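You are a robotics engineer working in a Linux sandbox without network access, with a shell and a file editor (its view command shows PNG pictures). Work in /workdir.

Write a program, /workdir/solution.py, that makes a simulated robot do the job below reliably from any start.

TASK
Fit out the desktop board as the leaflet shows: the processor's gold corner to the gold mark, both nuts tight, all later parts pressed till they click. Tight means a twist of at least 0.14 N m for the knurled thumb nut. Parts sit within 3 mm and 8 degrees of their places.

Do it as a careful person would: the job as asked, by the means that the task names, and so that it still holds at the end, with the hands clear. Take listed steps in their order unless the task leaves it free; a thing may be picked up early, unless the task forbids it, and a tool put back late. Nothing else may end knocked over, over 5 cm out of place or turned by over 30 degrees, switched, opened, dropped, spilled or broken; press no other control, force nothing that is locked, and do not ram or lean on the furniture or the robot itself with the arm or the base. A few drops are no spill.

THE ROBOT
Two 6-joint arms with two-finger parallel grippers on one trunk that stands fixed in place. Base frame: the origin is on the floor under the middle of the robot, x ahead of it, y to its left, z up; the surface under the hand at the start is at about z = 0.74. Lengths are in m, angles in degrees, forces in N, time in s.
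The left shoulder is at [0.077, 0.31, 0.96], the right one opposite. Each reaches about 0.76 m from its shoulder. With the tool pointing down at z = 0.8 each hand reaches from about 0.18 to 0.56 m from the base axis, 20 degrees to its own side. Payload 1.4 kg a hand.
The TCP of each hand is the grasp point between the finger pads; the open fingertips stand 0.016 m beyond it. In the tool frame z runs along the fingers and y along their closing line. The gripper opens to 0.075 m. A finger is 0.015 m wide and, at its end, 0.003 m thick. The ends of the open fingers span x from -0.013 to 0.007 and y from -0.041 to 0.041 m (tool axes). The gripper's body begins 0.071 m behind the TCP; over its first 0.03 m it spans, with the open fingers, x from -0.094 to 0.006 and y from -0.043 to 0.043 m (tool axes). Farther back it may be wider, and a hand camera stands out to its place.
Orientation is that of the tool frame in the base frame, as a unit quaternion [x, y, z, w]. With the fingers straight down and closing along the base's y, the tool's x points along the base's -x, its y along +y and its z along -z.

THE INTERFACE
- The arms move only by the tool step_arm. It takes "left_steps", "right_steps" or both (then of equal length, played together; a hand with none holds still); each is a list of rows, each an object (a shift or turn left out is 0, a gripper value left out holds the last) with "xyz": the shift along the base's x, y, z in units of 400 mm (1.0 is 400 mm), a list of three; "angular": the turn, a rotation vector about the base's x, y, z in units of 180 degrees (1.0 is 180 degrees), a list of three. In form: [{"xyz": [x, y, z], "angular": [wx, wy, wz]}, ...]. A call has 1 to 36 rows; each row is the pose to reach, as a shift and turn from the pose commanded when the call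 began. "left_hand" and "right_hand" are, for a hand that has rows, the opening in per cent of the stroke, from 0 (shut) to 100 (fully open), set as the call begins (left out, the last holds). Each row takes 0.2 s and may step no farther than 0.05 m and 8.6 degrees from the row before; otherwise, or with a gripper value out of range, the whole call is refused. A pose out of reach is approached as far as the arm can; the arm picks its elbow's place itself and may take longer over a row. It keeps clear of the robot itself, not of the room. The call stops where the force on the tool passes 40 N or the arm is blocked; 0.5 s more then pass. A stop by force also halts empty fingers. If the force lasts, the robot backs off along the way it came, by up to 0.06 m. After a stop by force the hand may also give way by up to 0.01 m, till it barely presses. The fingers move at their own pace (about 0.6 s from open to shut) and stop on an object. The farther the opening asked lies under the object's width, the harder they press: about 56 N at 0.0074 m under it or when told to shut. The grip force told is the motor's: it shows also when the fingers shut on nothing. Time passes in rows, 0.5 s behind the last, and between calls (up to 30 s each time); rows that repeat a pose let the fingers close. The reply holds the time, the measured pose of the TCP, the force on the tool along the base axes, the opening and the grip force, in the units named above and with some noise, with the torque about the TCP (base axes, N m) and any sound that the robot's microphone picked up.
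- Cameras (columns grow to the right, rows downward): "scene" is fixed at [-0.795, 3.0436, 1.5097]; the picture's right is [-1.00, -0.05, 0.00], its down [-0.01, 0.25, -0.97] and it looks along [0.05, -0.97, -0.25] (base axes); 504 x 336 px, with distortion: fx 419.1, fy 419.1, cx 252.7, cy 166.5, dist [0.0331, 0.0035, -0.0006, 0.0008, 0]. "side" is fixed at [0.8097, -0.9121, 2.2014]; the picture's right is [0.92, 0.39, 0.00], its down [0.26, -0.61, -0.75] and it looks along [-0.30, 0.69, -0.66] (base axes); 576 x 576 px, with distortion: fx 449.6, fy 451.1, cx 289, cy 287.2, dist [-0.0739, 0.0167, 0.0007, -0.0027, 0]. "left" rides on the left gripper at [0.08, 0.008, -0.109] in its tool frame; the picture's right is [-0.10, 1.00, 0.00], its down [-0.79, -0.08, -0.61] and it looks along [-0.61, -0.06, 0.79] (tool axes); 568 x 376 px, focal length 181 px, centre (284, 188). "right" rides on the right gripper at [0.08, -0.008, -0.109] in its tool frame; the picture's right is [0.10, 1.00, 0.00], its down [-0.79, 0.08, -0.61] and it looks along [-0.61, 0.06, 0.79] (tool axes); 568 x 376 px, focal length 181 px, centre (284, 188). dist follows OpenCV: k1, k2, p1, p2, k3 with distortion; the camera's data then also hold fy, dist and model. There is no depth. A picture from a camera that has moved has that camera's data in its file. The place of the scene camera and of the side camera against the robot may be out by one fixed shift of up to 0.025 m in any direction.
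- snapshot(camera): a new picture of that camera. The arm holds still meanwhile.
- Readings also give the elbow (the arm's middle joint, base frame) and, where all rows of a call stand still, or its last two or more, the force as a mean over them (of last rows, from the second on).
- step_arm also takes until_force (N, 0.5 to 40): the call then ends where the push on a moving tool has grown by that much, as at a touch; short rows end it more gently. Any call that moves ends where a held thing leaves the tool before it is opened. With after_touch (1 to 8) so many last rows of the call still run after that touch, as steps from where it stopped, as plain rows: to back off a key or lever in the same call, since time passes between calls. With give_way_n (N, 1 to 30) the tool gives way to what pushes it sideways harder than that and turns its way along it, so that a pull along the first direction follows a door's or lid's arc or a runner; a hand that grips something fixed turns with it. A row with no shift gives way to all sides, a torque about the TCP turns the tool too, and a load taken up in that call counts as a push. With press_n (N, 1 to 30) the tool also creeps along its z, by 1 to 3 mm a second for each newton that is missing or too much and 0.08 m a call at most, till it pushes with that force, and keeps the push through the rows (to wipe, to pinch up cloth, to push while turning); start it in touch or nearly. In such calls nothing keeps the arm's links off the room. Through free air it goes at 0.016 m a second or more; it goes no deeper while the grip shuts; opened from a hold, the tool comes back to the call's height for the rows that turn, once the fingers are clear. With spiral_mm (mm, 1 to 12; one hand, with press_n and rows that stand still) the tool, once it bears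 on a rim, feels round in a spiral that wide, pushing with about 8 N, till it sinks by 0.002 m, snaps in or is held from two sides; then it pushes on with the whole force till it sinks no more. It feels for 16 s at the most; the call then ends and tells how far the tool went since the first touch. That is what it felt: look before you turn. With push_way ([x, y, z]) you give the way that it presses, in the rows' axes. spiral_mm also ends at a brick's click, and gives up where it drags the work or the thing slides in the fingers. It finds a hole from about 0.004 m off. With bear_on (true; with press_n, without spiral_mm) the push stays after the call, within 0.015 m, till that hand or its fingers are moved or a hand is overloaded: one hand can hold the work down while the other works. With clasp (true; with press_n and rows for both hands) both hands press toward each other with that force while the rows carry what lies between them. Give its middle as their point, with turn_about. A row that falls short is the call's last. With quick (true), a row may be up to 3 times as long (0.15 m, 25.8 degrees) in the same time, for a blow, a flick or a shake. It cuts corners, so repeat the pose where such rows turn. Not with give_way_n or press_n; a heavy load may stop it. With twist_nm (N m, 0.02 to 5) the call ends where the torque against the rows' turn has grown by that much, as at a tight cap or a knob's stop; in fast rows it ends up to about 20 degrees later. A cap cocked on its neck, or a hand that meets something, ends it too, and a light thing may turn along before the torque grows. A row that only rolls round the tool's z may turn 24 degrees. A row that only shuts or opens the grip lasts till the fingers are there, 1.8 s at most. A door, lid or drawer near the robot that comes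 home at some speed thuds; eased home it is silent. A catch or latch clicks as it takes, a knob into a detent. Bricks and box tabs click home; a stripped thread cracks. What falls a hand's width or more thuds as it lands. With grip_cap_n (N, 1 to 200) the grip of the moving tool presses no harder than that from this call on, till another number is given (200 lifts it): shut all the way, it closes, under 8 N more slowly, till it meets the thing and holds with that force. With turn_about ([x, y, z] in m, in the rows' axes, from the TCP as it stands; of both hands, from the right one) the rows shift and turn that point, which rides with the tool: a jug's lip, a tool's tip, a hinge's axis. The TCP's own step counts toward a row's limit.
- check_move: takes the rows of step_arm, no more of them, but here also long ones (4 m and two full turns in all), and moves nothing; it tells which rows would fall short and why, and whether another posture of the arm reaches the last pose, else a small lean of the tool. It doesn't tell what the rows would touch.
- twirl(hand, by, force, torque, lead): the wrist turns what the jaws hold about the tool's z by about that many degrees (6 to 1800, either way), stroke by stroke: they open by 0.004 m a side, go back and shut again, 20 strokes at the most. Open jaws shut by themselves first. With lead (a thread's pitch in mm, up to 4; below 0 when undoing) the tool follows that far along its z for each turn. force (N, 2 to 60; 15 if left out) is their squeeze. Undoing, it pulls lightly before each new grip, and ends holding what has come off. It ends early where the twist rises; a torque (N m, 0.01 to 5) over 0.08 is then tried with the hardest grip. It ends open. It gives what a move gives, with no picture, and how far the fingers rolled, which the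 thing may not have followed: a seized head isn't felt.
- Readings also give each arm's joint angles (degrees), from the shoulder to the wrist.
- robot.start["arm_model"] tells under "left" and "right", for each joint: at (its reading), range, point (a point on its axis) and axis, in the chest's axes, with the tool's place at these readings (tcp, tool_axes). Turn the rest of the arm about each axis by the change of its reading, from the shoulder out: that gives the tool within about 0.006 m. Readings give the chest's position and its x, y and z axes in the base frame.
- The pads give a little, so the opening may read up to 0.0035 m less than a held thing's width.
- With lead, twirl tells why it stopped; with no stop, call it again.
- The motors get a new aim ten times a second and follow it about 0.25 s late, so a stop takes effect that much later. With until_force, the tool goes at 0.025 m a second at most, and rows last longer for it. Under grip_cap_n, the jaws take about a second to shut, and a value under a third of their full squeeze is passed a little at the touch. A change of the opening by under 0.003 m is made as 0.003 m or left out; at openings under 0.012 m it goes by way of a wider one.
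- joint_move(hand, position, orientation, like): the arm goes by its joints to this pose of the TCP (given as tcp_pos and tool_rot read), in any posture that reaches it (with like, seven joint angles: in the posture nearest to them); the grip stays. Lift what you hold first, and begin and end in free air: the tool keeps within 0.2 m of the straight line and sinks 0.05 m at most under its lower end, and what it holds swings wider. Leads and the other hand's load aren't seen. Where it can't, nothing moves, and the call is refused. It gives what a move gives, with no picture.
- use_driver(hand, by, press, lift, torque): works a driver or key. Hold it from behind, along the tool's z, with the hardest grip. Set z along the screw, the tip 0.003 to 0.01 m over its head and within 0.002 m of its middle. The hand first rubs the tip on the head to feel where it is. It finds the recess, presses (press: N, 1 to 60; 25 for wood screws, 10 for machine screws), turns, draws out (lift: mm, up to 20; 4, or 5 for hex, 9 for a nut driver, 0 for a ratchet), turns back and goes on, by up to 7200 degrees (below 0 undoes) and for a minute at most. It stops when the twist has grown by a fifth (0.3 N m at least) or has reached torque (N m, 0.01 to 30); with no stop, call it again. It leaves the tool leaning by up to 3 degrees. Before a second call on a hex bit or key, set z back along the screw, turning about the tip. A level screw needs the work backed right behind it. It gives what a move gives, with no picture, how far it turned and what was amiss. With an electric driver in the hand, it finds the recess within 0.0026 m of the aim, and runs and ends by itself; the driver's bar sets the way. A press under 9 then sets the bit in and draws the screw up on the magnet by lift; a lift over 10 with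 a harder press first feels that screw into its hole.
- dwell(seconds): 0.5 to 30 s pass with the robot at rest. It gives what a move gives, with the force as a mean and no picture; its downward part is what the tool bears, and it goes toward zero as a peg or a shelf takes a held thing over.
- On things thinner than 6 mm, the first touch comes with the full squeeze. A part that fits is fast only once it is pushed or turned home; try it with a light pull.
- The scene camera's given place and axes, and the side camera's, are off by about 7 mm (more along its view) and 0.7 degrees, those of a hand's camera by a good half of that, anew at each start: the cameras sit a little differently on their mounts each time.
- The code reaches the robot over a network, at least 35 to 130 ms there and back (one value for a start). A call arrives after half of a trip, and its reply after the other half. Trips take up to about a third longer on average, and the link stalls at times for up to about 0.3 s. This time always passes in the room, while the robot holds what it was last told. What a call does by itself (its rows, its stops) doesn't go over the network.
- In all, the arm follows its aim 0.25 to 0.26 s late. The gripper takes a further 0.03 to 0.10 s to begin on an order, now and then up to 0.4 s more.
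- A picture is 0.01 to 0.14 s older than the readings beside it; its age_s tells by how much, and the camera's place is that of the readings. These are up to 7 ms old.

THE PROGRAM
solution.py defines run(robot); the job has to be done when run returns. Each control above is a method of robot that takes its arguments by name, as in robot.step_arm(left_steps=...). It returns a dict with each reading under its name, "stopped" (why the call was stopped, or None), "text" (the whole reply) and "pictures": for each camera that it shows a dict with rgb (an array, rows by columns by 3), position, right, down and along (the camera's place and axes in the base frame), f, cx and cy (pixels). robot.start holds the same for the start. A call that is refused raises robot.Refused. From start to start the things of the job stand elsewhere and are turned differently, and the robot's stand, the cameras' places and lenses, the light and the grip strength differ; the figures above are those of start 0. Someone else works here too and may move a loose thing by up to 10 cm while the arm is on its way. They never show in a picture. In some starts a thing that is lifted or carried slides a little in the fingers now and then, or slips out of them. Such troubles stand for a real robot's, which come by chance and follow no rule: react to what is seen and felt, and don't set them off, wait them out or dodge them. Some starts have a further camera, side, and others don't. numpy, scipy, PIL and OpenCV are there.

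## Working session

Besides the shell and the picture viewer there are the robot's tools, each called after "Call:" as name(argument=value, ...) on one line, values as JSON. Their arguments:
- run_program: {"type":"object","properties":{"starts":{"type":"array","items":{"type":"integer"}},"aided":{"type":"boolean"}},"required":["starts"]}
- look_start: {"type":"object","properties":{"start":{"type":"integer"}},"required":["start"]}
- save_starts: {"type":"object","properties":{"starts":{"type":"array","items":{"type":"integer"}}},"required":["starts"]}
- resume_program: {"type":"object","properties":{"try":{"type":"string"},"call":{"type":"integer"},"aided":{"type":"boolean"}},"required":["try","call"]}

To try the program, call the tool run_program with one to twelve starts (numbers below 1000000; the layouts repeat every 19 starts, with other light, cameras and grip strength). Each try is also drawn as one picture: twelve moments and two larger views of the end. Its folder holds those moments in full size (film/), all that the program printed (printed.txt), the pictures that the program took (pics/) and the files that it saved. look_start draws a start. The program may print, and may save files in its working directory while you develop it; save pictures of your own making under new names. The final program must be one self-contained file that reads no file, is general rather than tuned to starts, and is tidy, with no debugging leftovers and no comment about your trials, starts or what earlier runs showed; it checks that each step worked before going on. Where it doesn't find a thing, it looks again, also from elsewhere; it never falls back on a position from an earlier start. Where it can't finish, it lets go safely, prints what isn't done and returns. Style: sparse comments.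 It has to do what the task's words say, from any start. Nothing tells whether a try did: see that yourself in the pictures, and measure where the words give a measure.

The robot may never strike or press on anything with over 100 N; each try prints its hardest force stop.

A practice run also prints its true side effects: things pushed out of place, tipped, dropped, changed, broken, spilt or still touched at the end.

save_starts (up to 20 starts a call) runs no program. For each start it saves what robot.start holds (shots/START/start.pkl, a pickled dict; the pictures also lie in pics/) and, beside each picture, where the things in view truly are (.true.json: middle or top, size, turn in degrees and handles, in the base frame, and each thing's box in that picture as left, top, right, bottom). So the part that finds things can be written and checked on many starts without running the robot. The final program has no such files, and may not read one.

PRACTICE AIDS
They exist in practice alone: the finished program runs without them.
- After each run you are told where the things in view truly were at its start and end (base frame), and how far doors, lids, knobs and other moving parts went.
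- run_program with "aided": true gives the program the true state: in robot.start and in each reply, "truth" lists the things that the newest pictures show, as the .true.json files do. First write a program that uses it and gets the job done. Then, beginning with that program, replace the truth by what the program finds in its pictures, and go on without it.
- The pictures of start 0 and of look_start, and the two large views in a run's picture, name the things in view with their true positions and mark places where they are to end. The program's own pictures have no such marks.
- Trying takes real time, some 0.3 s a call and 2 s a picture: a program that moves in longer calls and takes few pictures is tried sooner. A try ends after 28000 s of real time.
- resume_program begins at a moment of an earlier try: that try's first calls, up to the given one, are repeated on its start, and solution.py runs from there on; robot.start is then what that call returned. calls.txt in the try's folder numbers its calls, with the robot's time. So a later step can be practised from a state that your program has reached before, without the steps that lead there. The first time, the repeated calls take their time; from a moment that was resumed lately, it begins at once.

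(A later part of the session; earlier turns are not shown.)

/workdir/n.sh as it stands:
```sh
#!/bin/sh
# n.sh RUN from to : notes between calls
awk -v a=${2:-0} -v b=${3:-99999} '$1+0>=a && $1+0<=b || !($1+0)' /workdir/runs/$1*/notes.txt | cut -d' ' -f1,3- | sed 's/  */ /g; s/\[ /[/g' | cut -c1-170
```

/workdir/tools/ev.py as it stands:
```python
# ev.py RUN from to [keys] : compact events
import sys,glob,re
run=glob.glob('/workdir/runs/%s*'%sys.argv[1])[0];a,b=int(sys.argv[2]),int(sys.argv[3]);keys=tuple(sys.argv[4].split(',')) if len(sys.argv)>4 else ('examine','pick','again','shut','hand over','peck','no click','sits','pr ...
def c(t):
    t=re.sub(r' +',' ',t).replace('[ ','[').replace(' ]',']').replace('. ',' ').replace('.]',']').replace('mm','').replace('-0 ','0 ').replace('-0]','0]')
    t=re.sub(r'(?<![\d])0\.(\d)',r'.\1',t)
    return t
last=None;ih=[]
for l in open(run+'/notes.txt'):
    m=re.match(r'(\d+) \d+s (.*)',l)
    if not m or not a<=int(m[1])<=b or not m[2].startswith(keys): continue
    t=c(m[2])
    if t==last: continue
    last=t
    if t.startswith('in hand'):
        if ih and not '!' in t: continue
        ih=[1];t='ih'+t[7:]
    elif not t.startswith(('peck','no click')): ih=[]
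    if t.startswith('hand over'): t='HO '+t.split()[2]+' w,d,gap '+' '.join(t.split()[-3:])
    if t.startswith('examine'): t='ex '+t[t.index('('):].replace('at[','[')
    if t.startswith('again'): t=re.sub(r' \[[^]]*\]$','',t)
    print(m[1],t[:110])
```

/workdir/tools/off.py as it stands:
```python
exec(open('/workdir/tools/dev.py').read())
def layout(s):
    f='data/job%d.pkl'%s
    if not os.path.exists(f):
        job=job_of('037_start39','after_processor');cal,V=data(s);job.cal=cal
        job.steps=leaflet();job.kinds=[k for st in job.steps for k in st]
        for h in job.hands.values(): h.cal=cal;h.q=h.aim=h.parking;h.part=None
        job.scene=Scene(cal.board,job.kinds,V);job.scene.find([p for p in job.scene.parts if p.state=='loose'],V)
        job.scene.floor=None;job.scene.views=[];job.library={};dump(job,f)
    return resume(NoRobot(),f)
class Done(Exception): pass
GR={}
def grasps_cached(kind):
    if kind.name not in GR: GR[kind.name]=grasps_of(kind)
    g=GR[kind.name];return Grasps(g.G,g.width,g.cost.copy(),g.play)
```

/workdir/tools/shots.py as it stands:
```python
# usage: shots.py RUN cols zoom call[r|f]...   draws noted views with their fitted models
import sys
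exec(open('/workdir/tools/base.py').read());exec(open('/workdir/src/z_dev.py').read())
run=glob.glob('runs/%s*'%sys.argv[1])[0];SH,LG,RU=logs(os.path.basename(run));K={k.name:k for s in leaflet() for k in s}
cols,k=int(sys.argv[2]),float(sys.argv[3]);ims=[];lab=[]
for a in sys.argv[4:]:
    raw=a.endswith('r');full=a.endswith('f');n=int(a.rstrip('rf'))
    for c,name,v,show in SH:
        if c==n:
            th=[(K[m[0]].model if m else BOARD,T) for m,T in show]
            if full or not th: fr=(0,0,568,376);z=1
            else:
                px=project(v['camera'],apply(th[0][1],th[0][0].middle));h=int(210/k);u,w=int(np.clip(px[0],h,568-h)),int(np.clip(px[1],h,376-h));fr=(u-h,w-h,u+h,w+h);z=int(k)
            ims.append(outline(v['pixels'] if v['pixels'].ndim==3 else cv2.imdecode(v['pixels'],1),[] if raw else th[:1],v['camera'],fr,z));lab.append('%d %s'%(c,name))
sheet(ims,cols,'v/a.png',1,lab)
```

```bash
cd /workdir && python3 tools/ev.py 048_start110 482 560 | head -32; echo; python3 tools/ev.py 048_start132 598 660 | head -32; echo; python3 tools/ev.py 048_start112 333 434 | head -40
```

```text
482 ex ((.74 .76 .75) (.57 .60 .75) (.61 .60 .67) (.57 .56 .56)) [779 234 746] z[-.57 -.82 -.03] y[-.82 .57 .06] E
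482 STUCK the long heat sink lies out of reach
484 ex ((.60 .69 1)) [607 168 746] z[0 0 1] y[-.14 .99 0] E(-3 1 1 t0/1)
484 pick clock cell left at[607 168 773] z[.09 -.64 -.77] y[.99 .14 0] 3.2 12.8 16.0
486 again .00/.00/.0 [0 0 0 0 0 0] E(-3 1 1 t0/1)
488 shut 2.1 [3.2] 55
490 ih .27/.48/.6 [-.6 .2 -.3 0 .6 0]
491 !! stopped in row 10 (left hand): the held thing left the tool
493 SLIP clock cell at[540 83 820] z[.46 .22 .86] y[-.59 .8 .11]
507 ex ((.41 .39 .34) (.29 .31 .34) (.29 .32 .34) (.29 .31 .34)) [409 350 742] z[-.81 -.59 .01] y[-.59 .81 -.01] E
509 ex ((.83 .47 .72) (.67 .48 .74)) [432 335 740] z[0 -.01 1] y[-1 -.09 0] E(-132 208 -5 t1/17)
509 pick clock cell left at[431 346 760] z[.05 -.56 -.82] y[1 .09 0] 20.1 36.1 19.6
511 again .40/.32/1.0 [-.3 3.5 -.9 0 0 0] E(-133 212 -6 t0/17)
514 ex ((.69 .54 1)) [432 338 740] z[-.01 .03 1] y[-1 -.09 0] E(-132 211 -5 t2/17)
514 pick clock cell left at[422 338 763] z[.77 .05 -.64] y[-.09 1 -.03] 3.2 19.2 14.3
516 again .40/.42/.8! [-2 -17.6 -.1 -.2 -.2 1.6] E(-134 194 -5 t2/17)
519 ex ((.65 .58 1)) [432 338 740] z[-.01 .07 1] y[-1 -.04 -.01] E(-132 211 -5 t4/17)
519 pick clock cell left at[422 339 763] z[.77 -.01 -.64] y[-.04 1 -.07] 3.2 19.2 14.5
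521 again .43/.44/.8! [-1.5 -12.1 -.5 .3 -.1 .9] E(-134 199 -6 t3/17)
524 ex ((.64 .66 1)) [433 337 740] z[0 .1 1] y[-1 .06 -.01] E(-131 211 -5 t6/17)
524 pick clock cell left at[414 340 758] z[.64 -.11 -.76] y[.06 .99 -.1] 3.2 11.2 20.4
526 again .18/.37/1.0 [-.2 -1.6 0 0 0 -.2] E(-131 210 -5 t6/17)
529 ex ((.64 .64 1)) [433 337 740] z[.01 .1 1] y[-.98 .2 0] E(-131 211 -5 t6/17)
529 pick clock cell left at[423 341 767] z[.79 -.22 -.57] y[.2 .98 -.1] 3.2 19.2 9.7
531 again .40/.71/1.0! [5.8 12.5 0 -.3 0 -.6] E(-125 223 -5 t6/17)
534 ex ((.69 .62 1)) [432 337 740] z[.02 .11 .99] y[-.97 .23 0] E(-131 211 -5 t6/17)
534 pick clock cell left at[428 341 767] z[.31 -.18 -.93] y[.23 .97 -.11] 3.2 19.2 13.0
536 again .38/.49/1.0 [.3 1.6 0 -.2 .1 .5] E(-131 212 -5 t6/17)
539 ex ((.72 .66 1)) [433 338 740] z[.02 .1 .99] y[-.97 .23 -.01] E(-131 212 -5 t6/17)
539 pick clock cell left at[418 343 761] z[.24 -.16 -.96] y[.23 .97 -.1] 3.2 14.4 18.6
541 again .46/.80/1.0 [.2 .9 0 -.1 0 .1] E(-131 212 -5 t6/17)
544 again .63/.52/1.0! [-3 1.2 0 -.6 .6 -.3] E(-134 213 -5 t6/17)

601 ex ((.43 .52 1)) [593 127 745] z[0 0 1] y[.01 1 0] E(2 0 0 t0/30)
604 ex ((.82 .89 1)) [591 124 745] z[0 0 1] y[0 1 0] E(0 -3 0 t0/30)
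604 pick clock cell left at[580 124 764] z[.64 0 -.77] y[0 1 0] 20.1 36.1 19.9
607 again .43/.89/1.0 [0 .2 -.6 0 0 0] E(0 -2 0 t0/30)
610 again .51/.86/1.0 [.7 .6 -.2 0 0 .1] E(1 -2 0 t0/30)
613 again .59/.85/.9 [.2 .9 -.7 0 0 .2] E(0 -2 0 t0/30)
616 again .62/.87/1.0 [-.8 -1.2 -.4 0 0 0] E(-1 -4 0 t0/30)
619 again .57/.89/1.0 [.3 -.6 -.3 0 0 0] E(0 -3 0 t0/30)
622 again .55/.81/.9 [.2 .4 -.5 0 0 .1] E(0 -2 0 t0/30)
627 ex ((.94 .81 1)) [593 125 745] z[0 0 1] y[0 1 0] E(2 -2 0 t0/30)
627 pick clock cell left at[583 125 765] z[.5 0 -.87] y[0 1 0] 20.1 36.1 19.3
629 again .79/.84/1.0 [.2 -.3 -.3 0 0 .1] E(2 -2 0 t0/30)
631 shut 26.0 [20.1] 57
636 ex ((1.02 .73 1)) [593 122 745] z[0 0 1] y[0 1 0] E(2 -5 0 t0/30)
636 pick clock cell left at[587 124 765] z[.43 -.09 -.9] y[.42 .9 .11] 19.8 35.8 18.7
638 again .46/.47/1.0 [-.1 -.1 -.1 0 0 -.2] E(2 -5 -1 t0/30)
641 again .49/.53/1.0 [.6 -1.1 .3 0 0 0] E(3 -6 0 t0/30)
644 again .62/.54/1.0! [-7.7 5.2 .2 0 0 0] E(-5 0 6 t0/30)
647 again .49/.38/1.0! [-7.6 1.8 -.5 0 0 -.3] E(-5 -3 5 t0/30)
650 ex ((.94 .75 1)) [593 124 751] z[0 0 1] y[0 1 0] E(2 -3 6 t0/30)
650 pick clock cell left at[582 124 769] z[.64 0 -.77] y[0 1 0] 20.1 36.1 19.9
652 again .37/.44/1.0! [-11.2 1 -1.5 0 .1 .1] E(-9 -2 4 t0/30)
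654 ex ((.89 .78 1)) [594 125 751] z[0 0 1] y[0 1 0] E(3 -2 6 t0/30)
654 pick clock cell left at[582 125 770] z[.64 0 -.77] y[0 1 0] 20.1 36.1 19.9
657 again .47/.47/1.0! [-12.6 -1.8 -1.8 0 .1 .2] E(-10 -4 5 t0/30)
659 ex ((.80 .70 1)) [594 125 752] z[0 0 1] y[0 1 0] E(3 -2 7 t0/30)
659 pick clock cell left at[583 125 771] z[.64 0 -.77] y[0 1 0] 20.1 36.1 19.9

333 ex ((.61 .89 .81) (.53 .65 .91) (.52 .78 .66) (.55 .57 .71) (.36 .49 .67)) [709 -49 742] z[-.98 0 .21] y[0 1 -
333 STUCK the long heat sink lies out of reach
336 ex ((.88 .61 1)) [600 77 745] z[0 0 1] y[-.04 1 0] E(1 1 0 t0/0)
336 pick clock cell left at[588 76 763] z[.71 .03 -.71] y[-.04 1 0] 20.1 36.1 20.1
339 again .66/.85/1.0! [1.6 .2 .7 0 0 0] E(2 1 1 t0/0)
341 shut 26.1 [20.1] 50
346 ex ((.91 .72 1)) [600 76 746] z[0 0 1] y[-.04 1 0] E(1 -1 1 t0/1)
346 pick clock cell left at[600 87 773] z[.03 -.82 -.57] y[1 .04 0] 3.2 19.2 9.3
349 again .80/.76/1.0! [1 -1 1 0 -.1 0] E(2 -1 2 t0/1)
352 again .73/.64/1.0 [.8 0 .9 0 0 .1] E(2 0 2 t0/1)
355 again .87/.61/1.0 [.7 -.5 1.2 0 -.1 0] E(2 -1 2 t0/1)
357 shut 2.1 [3.2] 50
359 ih .32/.72/1.0 [-.9 .1 -.3 -.1 0 .2]
363 ih .51/.73/1.0! [7.2 .5 -3.4 -.8 9.5 -.6]
365 ih .36/.70/1.0! [-2.5 1 .9 1.9 1.7 2.4]
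368 ih .57/.75/1.0! [-4 1.9 .7 -.2 .8 3.4]
368 HO left w,d,gap 3.2 18.0 [5.7]
370 again .91/.98/.6 [-2.2 -3 -2.4 1.3 1.5 -1.4] E(2 1 0 t32/24)
372 shut 2.1 [3.2] 50
376 ih 1.07/.97/1.0! [3.1 .1 -.9 1.5 .3 -.2]
378 ih .61/.88/1.0! [-3 .5 2.7 -1.8 -1.7 .8]
378 HO right w,d,gap 3.2 14.0 [7.2]
380 again .90/1.00/1.0! [-2.3 -4.2 1.8 -5 -3.1 -2] E(-1 -2 1 t13/11)
383 again .94/.93/1.0 [-.7 -.9 1.5 .2 -2.7 -1.1] E(1 1 2 t17/11)
385 shut 2.1 [3.2] 50
389 ih .41/.77/.8! [1.2 .8 -.4 -.7 -3.2 2.2]
405 peck -.4 [.4 1.7 2 -1.1 .4 -.9] 3.6 E(0 1 0 t1/11)
407 !! stopped in row 5 (left hand): the arm was blocked
411 !! stopped in row 4 (left hand): the arm was blocked
417 ih .30/.94/.4 [-1.2 0 2.9 .1 .3 .1]
417 no click None [1.3 1.1 .2 -1 .1 -.4] 1.4 E(1 1 -1 t1/10)
418 !! left hand out of reach, approached as far as the arm can: row 1 (row 1: the arm is stretched; short by .0 m
423 sits .69/.92/.7 [.3 1.4 1.2 .8 -.3 -.2] E(0 1 0 t1/10)
432 !! heard: snap
434 pressed right at[574 -77 793] z[.39 .17 -.91] y[-.4 .92 0] True
```

```bash
cd /workdir && ./n.sh 048_start132 281 420 | grep -E "drag|examine|again|arrive|STUCK|!!|plan|Error|line " | sed 's/ z\[[^]]*\] y\[[^]]*\] E/ E/; s/examine long heat sink ((\([^)]*\)).*) at/ex \1 at/; s/ \[[0-9. ]*\]$//' | cut -c1-150 | head -50
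```

```text
284 ex 0.87 0.77 0.86 at[746 206 747] E(2 -3 0 t90/90)
284 plan inf False False
284 drag left 78 at[738 242 765] z[0.82 -0.46 -0.34] y[-0.24 0.26 -0.94] [-35. 82.9 0. ]mm 0
286 again 0.00/0.00/0.0 [0. 0. 0. 0. 0. 0.] E(2 -3 0 t90/90)
287 arrive [-9.2 -6.5 -2.9]mm
289 again 0.00/0.00/0.0 [0. 0. 0. 0. 0. 0.] E(2 -3 0 t90/90)
290 arrive [-8.4 -6.6 -1.5]mm
292 again 0.00/0.00/0.0 [0. 0. 0. 0. 0. 0.] E(2 -3 0 t90/90)
293 arrive [-2.2 -15.9 1.7]mm
295 again 0.00/0.00/0.0 [0. 0. 0. 0. 0. 0.] E(2 -3 0 t90/90)
296 arrive [1.8 -3.1 -0.6]mm
299 dragged [-35.1 65.1 -6.3]mm [10.3 -2.5 2.2]
308 ex 0.84 0.72 0.83 at[745 207 747] E(2 -1 0 t91/90)
308 plan inf False False
308 drag left 79 at[737 243 766] z[0.82 -0.47 -0.32] y[-0.06 0.49 -0.87] [-35.2 82.9 0. ]mm 0
310 again 0.00/0.00/0.0 [0. 0. 0. 0. 0. 0.] E(2 -1 0 t91/90)
311 arrive [0.5 -2.2 0.3]mm
314 dragged [-33.2 67.8 -9.7]mm [12.9 -4.3 2.8]
323 ex 0.84 0.76 0.85 at[745 207 747] E(1 -1 -0 t90/90)
323 plan inf False False
323 drag left 83 at[737 243 766] z[0.82 -0.47 -0.32] y[-0.06 0.49 -0.87] [-35.2 82.8 0. ]mm 0
325 again 0.00/0.00/0.0 [0. 0. 0. 0. 0. 0.] E(1 -1 -0 t90/90)
326 arrive [0.5 -2.2 -0. ]mm
329 dragged [-31.1 67.2 -9. ]mm [11. -6. 2.8]
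338 ex 0.89 0.76 0.85 at[745 208 747] E(1 -2 -0 t90/90)
338 plan inf False False
338 drag left 87 at[737 244 766] z[0.82 -0.47 -0.32] y[-0.06 0.49 -0.87] [-35.2 82.8 0. ]mm 0
340 again 0.00/0.00/0.0 [0. 0. 0. 0. 0. 0.] E(1 -2 -0 t90/90)
341 arrive [-10.3 -11. -3.7]mm
343 again 0.00/0.00/0.0 [0. 0. 0. 0. 0. 0.] E(1 -2 -0 t90/90)
344 arrive [2.1 -2.5 1.7]mm
347 dragged [-31.7 64.8 -8.6]mm [10.1 -4.9 3.6]
356 ex 0.90 0.75 0.85 at[744 209 747] E(1 -2 -0 t90/90)
356 plan inf False False
356 drag left 91 at[737 244 766] z[0.82 -0.47 -0.32] y[-0.06 0.49 -0.87] [-35.3 82.8 0. ]mm 0
358 again 0.00/0.00/0.0 [0. 0. 0. 0. 0. 0.] E(1 -2 -0 t90/90)
359 arrive [0.3 -2.7 0.1]mm
362 dragged [-31. 66.7 -9.6]mm [12.5 -5.2 2.6]
371 ex 0.86 0.77 0.84 at[744 209 747] E(1 -2 0 t90/90)
371 plan inf False False
371 drag left 95 at[736 244 766] z[0.82 -0.47 -0.32] y[-0.06 0.49 -0.87] [-35.3 82.8 0. ]mm 0
373 again 0.00/0.00/0.0 [0. 0. 0. 0. 0. 0.] E(1 -2 0 t90/90)
374 arrive [-0.3 -2.1 0.6]mm
377 dragged [-31.6 67.3 -9.7]mm [12.7 -3.3 1.1]
386 ex 0.83 0.74 0.85 at[744 209 747] E(1 -2 -0 t91/90)
386 plan inf False False
386 drag left 99 at[736 245 766] z[0.82 -0.47 -0.32] y[-0.06 0.49 -0.87] [-35.4 82.8 0. ]mm 0
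388 again 0.00/0.00/0.0 [0. 0. 0. 0. 0. 0.] E(1 -2 -0 t91/90)
389 arrive [0.4 -2.2 0.2]mm
392 dragged [-31.5 66.9 -10. ]mm [12. -4.8 3.1]
```

```bash
cd /workdir && grep -A12 "Traceback\|File " runs/048_start132/notes.txt | grep -B8 "NoneType" | head -14 | cut -c1-200; ls runs/048_start132 | head -30 | tr '\n' ' '; cat t143.py | cut -c1-220
```

```text
  File "solution.py", line 3170, in fetch
    part.decoys.append(part.middle)
                       ^^^^^^^^^^^
  File "solution.py", line 1439, in middle
    return apply(self.T, self.model.middle)
  File "solution.py", line 53, in apply
    return points @ np.swapaxes(T[..., :3, :3], -1, -2) + T[..., None, :3, 3].reshape(
                                ~^^^^^^^^^^^^^
TypeError: 'NoneType' object is not subscriptable
--
  File "solution.py", line 3170, in fetch
    part.decoys.append(part.middle)
                       ^^^^^^^^^^^
  File "solution.py", line 1439, in middle
after_cooler.pkl after_fan.pkl after_long_heat_sink.pkl after_long_heat_sink1.pkl after_processor.pkl after_socket_frame.pkl after_square_heat_sink.pkl after_survey.pkl calls.txt film film.png log_00045.pkl log_00086.pkl log_00116.pkl log_00187.pkl log_00220.pkl log_00281.pkl log_00541.pkl log_00598.pkl log_00784.pkl notes.txt pics printed.txt solution.py state.pkl exec(open('/workdir/tools/off.py').read())
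def note(*a,**k): pass
CASES={0:'squa',1:'star',3:'buzz',8:'secu',9:'fan',12:'star',13:'secu',15:'long1 secu',17:'long1 star',18:'long1'}
for s in eval(sys.argv[1]):
    if s not in CASES: continue
    job=layout(s);job.grasps=grasps_cached
    for part in job.scene.parts:
        k=[p for p in job.scene.parts if p.kind is part.kind].index(part)
        if part.T is not None and any(c in (part.kind.name[:4],part.kind.name[:4]+str(k)) for c in CASES[s].split()):
            out=[];t=time.time();at=part.middle
            def lift(hand,p,e,g,a,over=0): out.append('PICK' if over<.01 else 'ASIDE');raise Done
            def drag(p,pl,most=np.inf):
                f=[w for h in job.hands.values() for w in job.draggings(h,p,pl,most)]
                if not f: out.append('nodrag');return False
                c,h,g,sh,d=min(f,key=lambda w:w[0]);out.append('%s(%d,%d)'%('hook' if d else 'top',*sh[:2]*1e3));p.T=shifted(p.T,sh*.9);return True
            job.lift=lift;job.drag=drag
            b=Planner.best
            def best(s_,st):
                r=b(s_,st);out.append('%.0f'%r.cost);return r
            Planner.best=best
            try:
                for _ in range(4): job.pick(part,job.planner(part))
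            except Done: pass
            except Stuck: out.append('STUCK')
            Planner.best=b
            print(s,part.kind.name[:6],(at[:2]*1e3).round(),' '.join(out),'%.0fs'%(time.time()-t),flush=True)
        part.T=job.scene.board@part.seat;part.state='seated'
```

```bash
cd /workdir && grep -n "def cell" -A7 src/c_models.py | cut -c1-200; grep -n "PADS\b" -B1 -A12 src/c_models.py | cut -c1-220 | head -40; cat src/k_grasp.py | sed -n 1,117p | cut -c1-200
```

```text
119:def cell():
120-    return [disc((0, 10), 20, 3.2, SILVER, axis=0, sides=20)]
121-
122-
123:def cell_top():
124-    angles = np.radians(np.linspace(-23.6, 203.6, 13))
125-    return [prism(np.c_[10.1 * np.cos(angles), 10 + 10.1 * np.sin(angles)], 0, 3.2, SILVER)]
126-
127-
128-def drive():
129-    return [box(22, 80, (0, 2), (40, 90, 55)), box(21, (35, 40), (0, 2.05), GOLD, hard=False),
130-            box(18.3, (-36.4, 32.2), (2, 3.5), (215, 215, 215)), box((5.4, 9.15), (-36.4, 32.2), (2, 3.53), (40, 80, 150), hard=False)]


# ---------------------------------------------------------------- ways to hold a part

ANCHOR = np.array([-1, 0, 12]) * MM
WIDEST = 0.0695


def lack(value, enough):
    return np.maximum(1 - value / enough, 0) ** 2


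def finger_face():
    """Points of a finger's inner face as x, setback and z. The pad's come first, then a guard around it."""
    pad = [(x, 0, z) for z in np.arange(13.6, -9, -2) for x in np.arange(4.5, -8, -2.4)]
    guard = [(x, 1.3, z) for z in np.arange(17, -13, -5) for x in (8, 0.88 * z - 23)] + [(x, 1.3, 17) for x in (-4, 0, 4)]
    guard += [(x, 1.3 - 0.05 * (z + 12), z) for z in np.arange(-12, -60, -9) for x in np.linspace(7, 0.88 * z - 22, 5)]
    return np.array(pad + guard) * MM, len(pad)


def anchors(low, high, narrow):
    """Places for the fingertip on a face: along its middle lines, at its corners and along its long edges."""
    insets = np.array([-1, 1.5, 4, 7, 12]) * MM
    middle, half = (low + high) / 2, (high - low) / 2
    steps = [[s * (h - inset) for inset in insets if inset < h - MM for s in (1, -1)] * (not thin)
             for h, thin in zip(half, narrow)]
    places = [(0, 0)] + [(u, 0) for u in steps[0]] + [(0, v) for v in steps[1]]
    places += [(u, v) for u in steps[0][2:8] for v in steps[1][2:8] if abs(half[0] - abs(u) - half[1] + abs(v)) < MM]
    for k in (0, 1):
        if half[k] > 0.025:
            places += [(along, across)[::1 - 2 * k] for along in half[k] * np.array([-0.6, 0.6]) for across in steps[1 - k][2::]]
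    return middle + np.array(places)


class Grasps:
    """Poses of a part in the tool frame, each with the fingers' distance, a cost, and how much farther they may open."""

    def __init__(self, G, width, cost, play):
        self.G, self.width, self.cost, self.play = G, width, cost, play

    def __getitem__(self, index):
        return Grasps(self.G[index], self.width[index], self.cost[index], self.play[index])

    def __len__(self):
        return len(self.cost)

    def shun(self, G):
        """Makes the grasps dear that are like one that failed."""
        alike = (self.G[:, :3, :3] * G[:3, :3]).sum((1, 2)) > 1 + 2 * np.cos(22 * DEG)
        self.cost = self.cost + 4 * alike * (norm(apply(self.G @ inv(G), ANCHOR) - ANCHOR) < 0.012)

    def leaning(self, angle):
        """Deep grasps on a standing card's top edge, come at aslant. The card swings square as the fingers shut."""
        at = apply(inv(self.G), ANCHOR - 0.005 * Z)
        fits = (abs(self.G[:, 1, 0]) > 0.99) & (self.G[:, 2, 2] < -0.85) & (abs(at[:, 2] - 0.057) < 0.004)
        swing = pose(ry(angle), at - at @ ry(angle).T)
        return Grasps(self.G @ swing, self.width + 0.03 * abs(angle), np.where(fits, self.cost + 1 + abs(angle), np.inf), self.play)


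def tools_on(solid, axis, skews=()):
    """Sets of the tool's poses with the fingers on both sides of a solid, each with its extra cost."""
    low, high, across = solid.corners.min(0), solid.corners.max(0), [(axis + 1) % 3, (axis + 2) % 3]
    round_about = np.argmax(abs(solid.normals[-1])) if len(solid.corners) > 16 else None
    spots = anchors(low[across], high[across], [round_about not in (None, axis, k) for k in across])
    places = np.tile((low + high) / 2, (len(spots), 1))
    places[:, across] = spots
    square = np.roll(np.eye(3), axis - 1, 0) @ ry(np.arange(0, 360, 5) * DEG)
    square = np.vstack([square, square @ rz(np.pi)])
    for about, skew in [(0, 0)] + [s[1:] for s in skews if s[0] == axis]:
        R = turn(about, skew * DEG) @ (square[square[:, 2, 2] < -0.2] if skew else square)
        yield pose(R[:, None], places - (R @ ANCHOR)[:, None]).reshape(-1, 4, 4), 1.2 * bool(skew)


def grasps_of(kind):
    found = [close_on(kind, kind.body, batch, extra) for axis in np.flatnonzero(np.ptp(kind.body[0].corners, axis=0) < WIDEST)
             for tools, extra in tools_on(kind.body[0], axis, kind.skews) for batch in np.array_split(tools, 1 + len(tools) // 2000)]
    if kind.tab:
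        found.append(close_on(kind, kind.body, *next(tools_on(kind.body[1], 2))))
        G, width, cost, _ = close_on(kind, [kind.tab], *next(tools_on(kind.tab, 1)))
        guarded = np.vstack([FINGER_BALLS + shift for shift in MM * np.array([(2, 0, 1.5, 0), (-2, 0, 1.5, 0)])])
        play, free = np.zeros(len(G)), np.arange(len(G))
        for slack in np.arange(0.004, 0.0161, 0.001):
            points = np.float32(apply(inv(G[free]), opened(guarded, width.min() + slack)[:, :3]))
            for solid in kind.body:
                if solid is not kind.tab:
                    beside = (points @ np.float32(solid.normals.T) > np.float32(solid.offsets + 0.0003)).any(-1).all(-1)
                    points, free = points[beside], free[beside]
            play[free] = slack
        found.append([a[play > 0.0045] for a in (G, width, cost + 0.5 + 2 * lack(play, 0.012), play)])
    return Grasps(*[np.concatenate(a) for a in zip(*found)])


def close_on(kind, solids, tools, extra):
    """Shuts the fingers from poses in the part's frame, and keeps the grasps that hold."""
    face, pads = finger_face()
    origins, way = np.float32(apply(tools, face * (1, 0, 1))), np.float32(tools[:, :3, 1])
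    sides = np.full((2,) + origins.shape[:2], -1, np.float32)
    for solid in solids:
        slope = (way @ np.float32(solid.normals.T) + np.float32(1e-7)).T[..., None]
        crossings = np.moveaxis(np.float32(solid.offsets) - origins @ np.float32(solid.normals.T), -1, 0) / slope
        ends = np.where(slope > 0, crossings, 1).min(0), np.where(slope < 0, -crossings, 1).min(0)
        np.maximum(sides, np.array(ends) - np.float32(face[:, 1]), out=sides, where=ends[0] + ends[1] > 0)
    stops = sides.max(2)
    touch = (sides[..., :pads] > stops[..., None] - 0.001) & (stops[..., None] > -1)
    count, width = touch.sum(2), stops.sum(0)
    spots = touch @ face[:pads] / np.maximum(count, 1)[..., None]
    slant = (norm(spots[0] - spots[1]) - 0.002) / np.maximum(width, MM)
    G = inv(shifted(tools, way * (stops[0] - stops[1])[:, None] / 2))
    depth = np.minimum(0.0146 - face[:pads, 2], np.minimum(0.009 - face[:pads, 0], face[:pads, 0] + 0.012))
    hold = np.minimum((touch * depth).max(2).min(0), 0.007)
    keep = (count.min(0) >= 4) & (hold > 0.0025) & (slant < 0.5) & (width < WIDEST)
    G, width, spots = G[keep], width[keep], spots.mean(0)[keep]
    lever = norm((apply(G, kind.model.middle) - spots) * (1, 0, 1))
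    cost = extra + 10 / count.min(0)[keep] + ((0.007 - hold[keep]) / 0.003) ** 2 + lever / 0.04 + 2 * np.maximum(slant[keep], 0)
    outline = np.vstack([kind.model.corners[::1 + len(kind.model.corners) // 60], kind.skin.points[::12]])
    keep = hand_distance(apply(G, outline), width[:, None])[1].min(1) > 0.004
    return G[keep], width[keep], cost[keep], np.minimum(0.075 - width[keep], 0.016)
```

```bash
cd /workdir && grep -n -i "foam\|def pad" src/c_models.py src/j_scene.py src/h_*.py | cut -c1-220; grep -n "def part_pads\|def pads\|PAD" -A6 src/c_models.py | cut -c1-230 | head -24; sed -n '/^class Scene/,$p' src/j_scene.py | sed -n 1,62p | cut -c1-200; python3 tools/shots.py 048_start112 3 3 336r 339 346r
```

```text
src/c_models.py:58:FOAMS = {'network card': ((3, -36), (38, 61), 27), 'wireless module': ((-61, -36), (17, 36), 23),
src/c_models.py:65:    for at, size, length in FOAMS.values():
72:PAD = Model([box(150, 212, (0, 5), PINK)] + [box(*plinth[2:], (5, 12.6), PINK, plinth[:2]) for plinth in PLINTHS])
73-TRUNK = [box(260, 900, (0, 1000), BLACK), box(385, 490, (0, 1050), BLACK)]
74-LEAFLET = Model([box((-8, 150), 430, (0, 12), WHITE), box((2, 150), 430, (0, 300), WHITE)])
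75-
76-
77-def processor():
78-    return [box(40, 40, (0, 3), (55, 80, 62)), box(36.8, 36.8, (3, 7), (175, 176, 177)),
class Scene:
    def __init__(self, board, kinds, views):
        self.board, self.views = board, list(views)
        self.parts = [Part(kind, k) for kind in kinds for k in range(len(kind.seats))]
        self.yaws = np.arctan2(board[1, 0], board[0, 0]) + np.arange(-16, 16.1, 1) * DEG
        self.pads, self.walls = [], []
        self.find_ground()

    def things(self, but=()):
        return [(p.model, p.T) for p in self.parts if p.T is not None and p.state != 'held' and p not in but]

    def around(self, but=()):
        return [(BOARD, self.board)] + self.pads + self.things(but)

    def terrain(self, but=()):
        return Terrain(self.around(but) + self.walls)

    def loose(self, but):
        """The room beside the parts that a touch would shift or topple."""
        return Terrain(self.things([p for p in self.parts if p is but or p.state == 'seated']), 0)

    def covered(self, view):
        return view.blocked | outline_mask(view.camera, bodies_of([(BOARD, self.board)] + view.hand + self.walls), 1)

    def backdrop(self, view):
        """The pixels that show the hand, the board or what is beyond the table."""
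        if view.backdrop is None:
            sight = rays(view.camera, np.stack(np.indices((HEIGHT, WIDTH), np.float32)[::-1], -1))
            ground = view.camera[:3, 3] + sight * ((TABLE_Z - view.camera[2, 3]) / np.minimum(sight[..., 2:], -1e-6))
            ground = (ground - self.board[:3, 3]) @ self.board[:3, :2]
            within = lambda low, high: ((ground > low) & (ground < high)).all(-1)
            pads = outline_mask(view.camera, bodies_of(self.pads))
            rim = np.ones((5, 5))
            zones = (within(self.mat[0] - 0.008, self.mat[1] + 0.008) & (cv2.erode(pads, rim) == 0), cv2.dilate(pads, rim) > 0,
                     ~within(self.mat[0] + 0.008, self.mat[1] - 0.008) & (cv2.erode(pads, rim) == 0))
            view.strange = strangeness(view, zones)
            view.backdrop = self.covered(view) | ~within(*self.table)
        return view.backdrop

    def hider(self, but=()):
        bodies, masks = bodies_of(self.things(but)), {}

        def hidden(view):
            if view not in masks:
                masks[view] = self.backdrop(view) | outline_mask(view.camera, bodies, 1)
            return masks[view]
        return hidden

    def grounds(self, views):
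        """A chart of some views, with how much the mat, a pad and the bare table show at each place of it."""
        chart = Chart(views, TABLE_Z + 0.003, self.covered)
        seen = [tones(v.crop((0, 0, WIDTH, HEIGHT))) for v in views]
        mat, pink = [chart.blend([np.float32(likeness(s, colour * 0.9, 0.35, 0.2) > -4) for s in seen]) for colour in GROUNDS[:2]]
        return chart, mat, pink, [np.clip((-s[..., 2] - 0.135) / 0.06, -1, 1) for s in seen]

    def find_pad(self, k, views, grounds):
        """Finds the rack on the left or the pad on the right, and with it the parts that come on it."""
        (chart, mat, pink, wood), model = grounds, (RACK, PAD)[k]
        local = (chart.points - self.board[:3, 3]) @ self.board[:3, :2]
        inside = ((local > self.mat[0] - 0.012) & (local < self.mat[1] + 0.012)).all(-1) & ((local[..., 1] < 0) == k)
        votes = np.where(inside, pink, 0) - mat - np.maximum(chart.blend(wood), 0)
        guesses = [best_place(chart, votes, self.yaws, [(*np.c_[model.low, model.high][:2], 1)])] + [T for _, T in self.pads[k:k + 1]]
```

View /workdir/v/a.png

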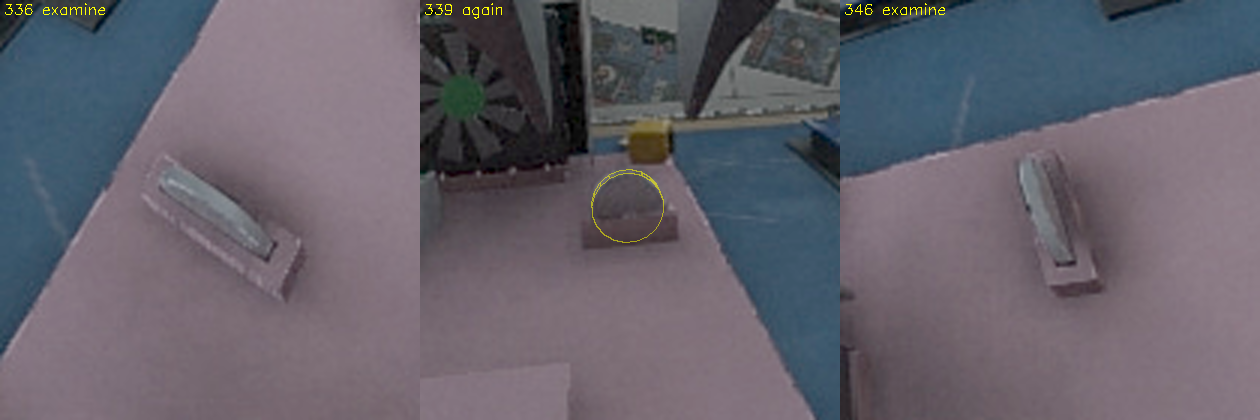

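```bash
cd /workdir && for f in runs/03[7-9]*/notes.txt runs/04*/notes.txt; do grep -H "SLIP" $f | sed 's/runs.//; s/.notes.txt//; s/ z\[.*//' ; done | cut -c1-80; ls -d runs/03[7-9]* runs/04* | wc -l; python3 tools/ev.py 048_start128 206 330 examine,plan,drag,pick,shut,STUCK,\!\!,peck,refind | cut -c1-130 | head -40
```

```text
037_start40:347 577s SLIP cooler at[ 599 -162  757]
037_start40:1391 2667s SLIP clock cell at[536  50 796]
037_start40:2325 4824s SLIP buzzer at[388 -28 907]
037_start47:771 1960s SLIP long heat sink at[481  90 826]
037_start49:1905 4371s SLIP security module at[405 -93 917]
039_start59:151 362s SLIP cooler at[ 615 -177  767]
039_start59:642 1658s SLIP long heat sink at[ 641 -393  774]
039_start59:957 2216s SLIP memory stick at[471  60 766]
039_start67:145 335s SLIP cooler at[ 498 -175  811]
039_start70:904 2260s SLIP clock cell at[445  -2 902]
039_start71:161 371s SLIP cooler at[ 511 -211  808]
039_start73:765 1780s SLIP long heat sink at[390 274 774]
042_start76:540 1236s SLIP wireless module at[425 163 773]
042_start77:536 1172s SLIP start button at[439 112 750]
042_start80:438 946s SLIP network card at[ 572 -114  723]
042_start83:404 924s SLIP video card at[518 147 819]
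042_start85:316 733s SLIP buzzer at[ 486 -489  760]
046_start87:904 2073s SLIP long heat sink at[ 583 -533  917]
047_start94:157 386s SLIP cooler at[ 720 -526  940]
048_start110:493 1153s SLIP clock cell at[540  83 820]
74
209 ex ((.88 .88 .73) (.75 .59 .71) (.55 .60 .67) (.61 .63 .55)) [758 -348 746] z[.73 .68 .01] y[.68 -.73 -.09] E(
209 plan inf False False
209 STUCK the long heat sink lies out of reach
211 ex ((.88 .89 .75) (.74 .61 .72) (.76 .79 .67) (.67 .83 .54)) [759 -348 746] z[.73 .68 0] y[.68 -.73 -.08] E(-1
211 plan inf False False
211 STUCK the long heat sink lies out of reach
214 ex ((.99 .83 .76) (.70 .62 .69) (.67 .68 .68) (.64 .84 .55)) [756 -348 747] z[.75 .66 0] y[.66 -.75 .01] E(-4 
214 plan inf False False
214 drag right 22 at[795 -336 758] z[.87 -.02 -.49] y[.49 .14 .86] [-.09 -.02 0] 15.0
223 ex ((.97 .83 .77) (.73 .62 .68) (.76 .85 .69) (.60 .77 .53)) [757 -348 746] z[.75 .66 .01] y[.66 -.75 .01] E(-
223 plan inf False False
223 drag right 26 at[796 -336 758] z[.87 -.02 -.49] y[.49 .14 .86] [-.09 -.02 0] 15.0
226 !! stopped in row 11 (right hand): the force on the tool passed its limit at 40 N (the readings are from after
231 !! stopped in row 4 (right hand): the force on the tool passed its limit at 40 N (the readings are from after 
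239 ex ((.99 .81 .78) (.74 .58 .68) (.64 .70 .65)) [751 -348 746] z[.73 .68 .03] y[.68 -.73 .02] E(-1 0 0 t88/90)
239 plan inf False False
239 drag right 28 at[751 -343 770] z[.7 -.11 -.71] y[.72 .14 .68] [-89.9 5.1 0] 0
245 dragged [-.09 0 -.02] [9.1 -.6 .7]
251 refind .35 at[749 -353 740] z[0 0 1] y[-.67 .74 0]
253 ex ((.75 .68 .56) (.63 .62 .45) (.39 .78 .49) (.40 .78 .50)) [748 -352 739] z[-.01 0 1] y[-.66 .75 -.01] E(-1 
253 plan inf False False
253 drag right 11.41 at[774 -334 766] z[.78 .42 -.45] y[-.44 -.13 -.89] [-84.7 -40.8 0] 15.0
259 dragged [-81.8 -39.9 4.2] [7.5 -.4 -4.2]
265 refind .35 at[691 -375 740] z[0 0 1] y[-.71 .71 0]
267 ex ((.48 .52 .46) (.41 .35 .44) (.18 .44 .48) (.30 .29 .40)) [692 -373 740] z[-.02 0 1] y[-.68 .74 -.02] E(0 1
267 plan 1.81 False False
267 pick long heat sink right at[686 -367 771] z[.45 -.48 -.75] y[.74 .68 .01] 14.0 30.0 12.0
278 !! stopped in row 5 (right hand): the force on the tool passed its limit at 40 N (the readings are from after 
283 shut 12.6 [14] 58
301 peck 1.2 [-.4 2.8 1.9 2 0 .3] 8.8 E(-1 3 2 t2/1)
303 !! heard: snap
309 ex ((.45 .82 .67) (.30 .47 .82) (.27 .64 .60) (.14 .24 .72)) [511 350 746] z[.69 -.67 .28] y[-.71 -.69 .11] E(
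309 plan 4.23 True False
309 pick long heat sink left at[514 349 761] z[.35 -.49 -.8] y[.71 .69 -.11] 56.0 67.2 20.3
312 !! heard: thud
317 ex ((-.12 .14 .15)) [513 349 747] z[.7 -.67 .26] y[-.71 -.69 .13] E(119 398 -18 t75/0)
319 ex ((-3.9 70.8 .15)) [513 347 747] z[.65 -.71 .25] y[-.75 -.64 .14] E(118 396 -18 t75/0)
322 refind .35 None
330 refind .20 at[370 82 747] z[-.9 .43 0] y[.43 .9 0]
```

```bash
cd /workdir && python3 tools/ev.py 048_start127 577 640 | cut -c1-120 | head -24; echo; python3 tools/ev.py 048_start115 475 742 peck,STUCK,\!\!,hand\ over,shut,lay,watch,sits,next | cut -c1-120 | head -40
```

```text
577 pressed right at[609 -144 820] z[.4 .12 -.91] y[-.27 .96 0] True
580 ex ((.83 .74 .73) (.73 .63 .64) (.51 .52 .66) (.44 .39 .65)) [299 -191 741] z[1 -.01 .01] y[.01 1 .01] E(0 1 1
580 pick video card left at[334 -175 759] z[0 -.57 -.82] y[1 -.01 .01] 56.8 72.8 17.9
583 again .71/.52/1.0! [4.6 1.4 .6 -1.4 .2 .1] E(5 2 1 t89/90)
585 shut 65.2 [56.8] 55
590 ex ((.81 .79 .75) (.69 .62 .65) (.47 .51 .68) (.48 .41 .65)) [301 -190 740] z[1 -.01 .02] y[.01 1 0] E(-1 2 1 
590 pick video card left at[336 -119 758] z[.01 -.64 -.77] y[1 -.01 .02] 56.8 69.6 18.4
593 again .76/.65/1.0 [3.5 -3.1 2.7 -1.5 .8 0] E(2 -1 3 t90/90)
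596 again .69/.61/1.0 [2.2 -2.6 2.7 -.8 1 -.2] E(1 -1 3 t90/90)
599 again .78/.64/1.0 [2.4 -3 2.8 -.9 .8 .2] E(1 -1 3 t90/90)
601 shut 60.5 [56.8] 55
606 ex ((.86 .83 .73) (.70 .61 .64) (.67 .60 .68) (.73 .57 .63)) [302 -190 740] z[1 -.03 .02] y[.03 1 0] E(0 2 1 t
606 pick video card left at[338 -138 764] z[.01 -.34 -.94] y[1 -.03 .02] 56.8 72.8 13.5
609 again .75/.56/1.0 [2.3 1.6 1 .3 1.3 -.1] E(2 3 1 t90/90)
612 again .73/.66/1.0 [1.1 -1 1.5 .2 1 .1] E(1 1 1 t90/90)
614 shut 57.7 [56.8] 54
619 ex ((.81 .77 .74) (.68 .57 .64) (.54 .47 .68) (.55 .43 .62)) [302 -190 740] z[1 -.02 .02] y[.02 1 0] E(-1 2 1 
619 pick video card left at[338 -133 761] z[0 -.7 -.71] y[1 -.02 .02] 56.8 72.8 14.9
622 again .84/.62/1.0 [2 -2 2.2 -1.1 .8 0] E(1 0 2 t90/90)
624 shut 57.7 [56.8] 54
629 ex ((.84 .81 .72) (.74 .60 .64) (.62 .55 .68) (.71 .56 .64)) [303 -190 740] z[1 -.04 .02] y[.04 1 .01] E(-1 1 
629 pick video card left at[341 -121 762] z[.01 -.16 -.99] y[1 -.04 .02] 56.8 72.8 15.4
632 again .75/.54/1.0 [2.7 0 .8 -.2 .4 .2] E(2 1 1 t89/90)
634 shut 58.0 [56.8] 55

486 shut 29.0 [30] 57
488 next [inf] 4.49 True False
490 HO left w,d,gap 30.0 18.0 [7.8]
497 shut 28.7 [30] 57
501 next [.27] .27 False False
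502 watch at[578 72 855] z[.52 -.65 -.55] y[-.04 .63 -.78]
520 peck 4.5 [.6 0 4.5 .4 .3 -.5] 19.0 E(0 1 3 t1/3)
522 !! stopped in row 5 (right hand): the arm was blocked
526 !! stopped in row 4 (right hand): the arm was blocked
545 peck 5.3 [2.2 0 4.8 .3 -.7 .7] 17.6 E(0 0 2 t1/15)
572 peck 4.5 [.8 -.2 5.4 0 -2.4 -.4] 17.6 E(-1 0 3 t2/14)
592 peck 5.5 [.9 .5 5.5 -.1 -2.7 .2] 17.6 E(-1 1 3 t3/14)
607 peck 1.7 [4.7 .4 .6 -.1 -1.2 1.7] 15.5 E(0 1 2 t1/16)
626 peck 2.1 [4.6 .6 1.1 -.3 -.6 .8] 15.8 E(0 1 1 t1/16)
643 peck 5.9 [1.5 -.4 5 .4 0 .2] 17.6 E(-1 1 2 t0/16)
663 peck 4.5 [4.6 -.5 3.9 .2 3.7 1.1] 17.3 E(1 1 2 t4/16)
667 next [1.62] 1.62 False False
669 watch at[634 102 888] z[.65 -.47 -.6] y[.6 .8 .03]
701 peck 4.9 [.3 2.5 5.5 -.8 .6 .5] 17.5 E(0 0 2 t7/8)
705 next [inf] 9.26 True False
708 HO right w,d,gap 9.0 32.0 [7.8]
728 shut 8.4 [9] 57
732 next [inf] 4.94 True False
734 HO left w,d,gap 30.0 20.0 [7.2]
740 lay down at[363 65 775] z[0 0 -1] y[-.5 .87 0] at[359 68 772] z[-.02 .01 -1] y[-.5 .86 .02]
```

```bash
cd /workdir && ./n.sh 048_start115 519 546 | grep -E "in hand|peck|push|line up" | cut -c1-100 | head -24; python3 tools/shots.py 048_start115 4 3 520 545; ./n.sh 048_start128 306 313 | grep -v " board " | cut -c1-330 | tail -7; python3 tools/ev.py 048_start127 780 850 shut,hand,\!\!,lay,STUCK,SLIP,DROP,EXC,next| cut -c1-150 | tail -12
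```

```text
520 in hand 0.45/0.68/0.8 [-1.1 -0. 1.5 0.3 2. 0.1]
520 in hand 0.45/0.68/0.8 [-1.1 -0. 1.5 0.3 2. 0.1]
520 peck 4.5mm [0.6 -0. 4.5 0.4 0.3 -0.5] 19.0mm E(-0 1 3 t1/3)
521 push 15 0
524 push 22 0
528 push 29 0
532 line up [-0.2 0.8]mm 2.3mm 0.00
534 in hand 0.39/0.62/0.9 [0.1 -0.1 -2.7 0.2 3.7 0. ]
534 in hand 0.39/0.62/0.9 [0.1 -0.1 -2.7 0.2 3.7 0. ]
534 line up [-4.3 0.6]mm 5.1mm 0.00
535 line up [0.2 0.6]mm 4.2mm 0.00
537 in hand 0.40/0.59/0.9 [0.8 -0.4 -4.6 0.4 2.4 0. ]
537 in hand 0.40/0.59/0.9 [0.8 -0.4 -4.6 0.4 2.4 0. ]
537 line up [-1.9 -0. ]mm 4.9mm 0.00
538 line up [0.8 2.2]mm 2.2mm 0.00
539 line up [-0.6 -0.3]mm 4.9mm 0.00
541 in hand 0.43/0.64/1.0 [1.3 -0.2 -4.6 0.2 3.6 -0.7]
541 in hand 0.43/0.64/1.0 [1.3 -0.2 -4.6 0.2 3.6 -0.7]
541 line up [-0.9 -0.2]mm 4.5mm 0.00
541 line up [-0.9 -0.2]mm 4.5mm 0.00
545 in hand 0.47/0.68/0.9 [-0.5 -0. -2.4 -0.2 1.8 -0.5]
545 in hand 0.47/0.68/0.9 [-0.5 -0. -2.4 -0.2 1.8 -0.5]
545 peck 5.3mm [2.2 0. 4.8 0.3 -0.7 0.7] 17.6mm E(-0 0 2 t1/15)
306 ===== long heat sink 1
309 examine long heat sink ((0.45 0.82 0.67) (0.30 0.47 0.82) (0.27 0.64 0.60) (0.14 0.24 0.72)) at[511 350 746] z[0.69 -0.67 0.28] y[-0.71 -0.69 0.11] E(-0 4 -1 t74/81)
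309 plan 4.23 True False
309 pick long heat sink left at[514 349 761] z[0.35 -0.49 -0.8 ] y[0.71 0.69 -0.11] 56.0mm 67.2mm 20.3mm
311 again 0.52/0.68/1.0 [0.5 -2.2 1.6 0.8 1.9 0.4] E(0 1 0 t76/81) [0.73 0.92 0.53]
312 !! heard: thud
312 arrive [4. -0. 2.]mm
783 shut 57.7 [56.8] 55
805 shut 57.7 [56.8] 54
814 shut 57.4 [56.8] 55
816 next [inf] 8.37 True False
818 HO right w,d,gap 16.5 46.0 [8.3]
822 shut 15.7 [16.5] 55
826 next [inf] 4.98 True False
828 HO left w,d,gap 1.2 24.0 [29.1]
837 EXC Budget()
843 lay down at[372 38 810] z[0 0 -1] y[-.87 -.5 0] at[369 40 809] z[-.01 .02 -1] y[-.87 -.5 0]
845 !! heard: thud
```

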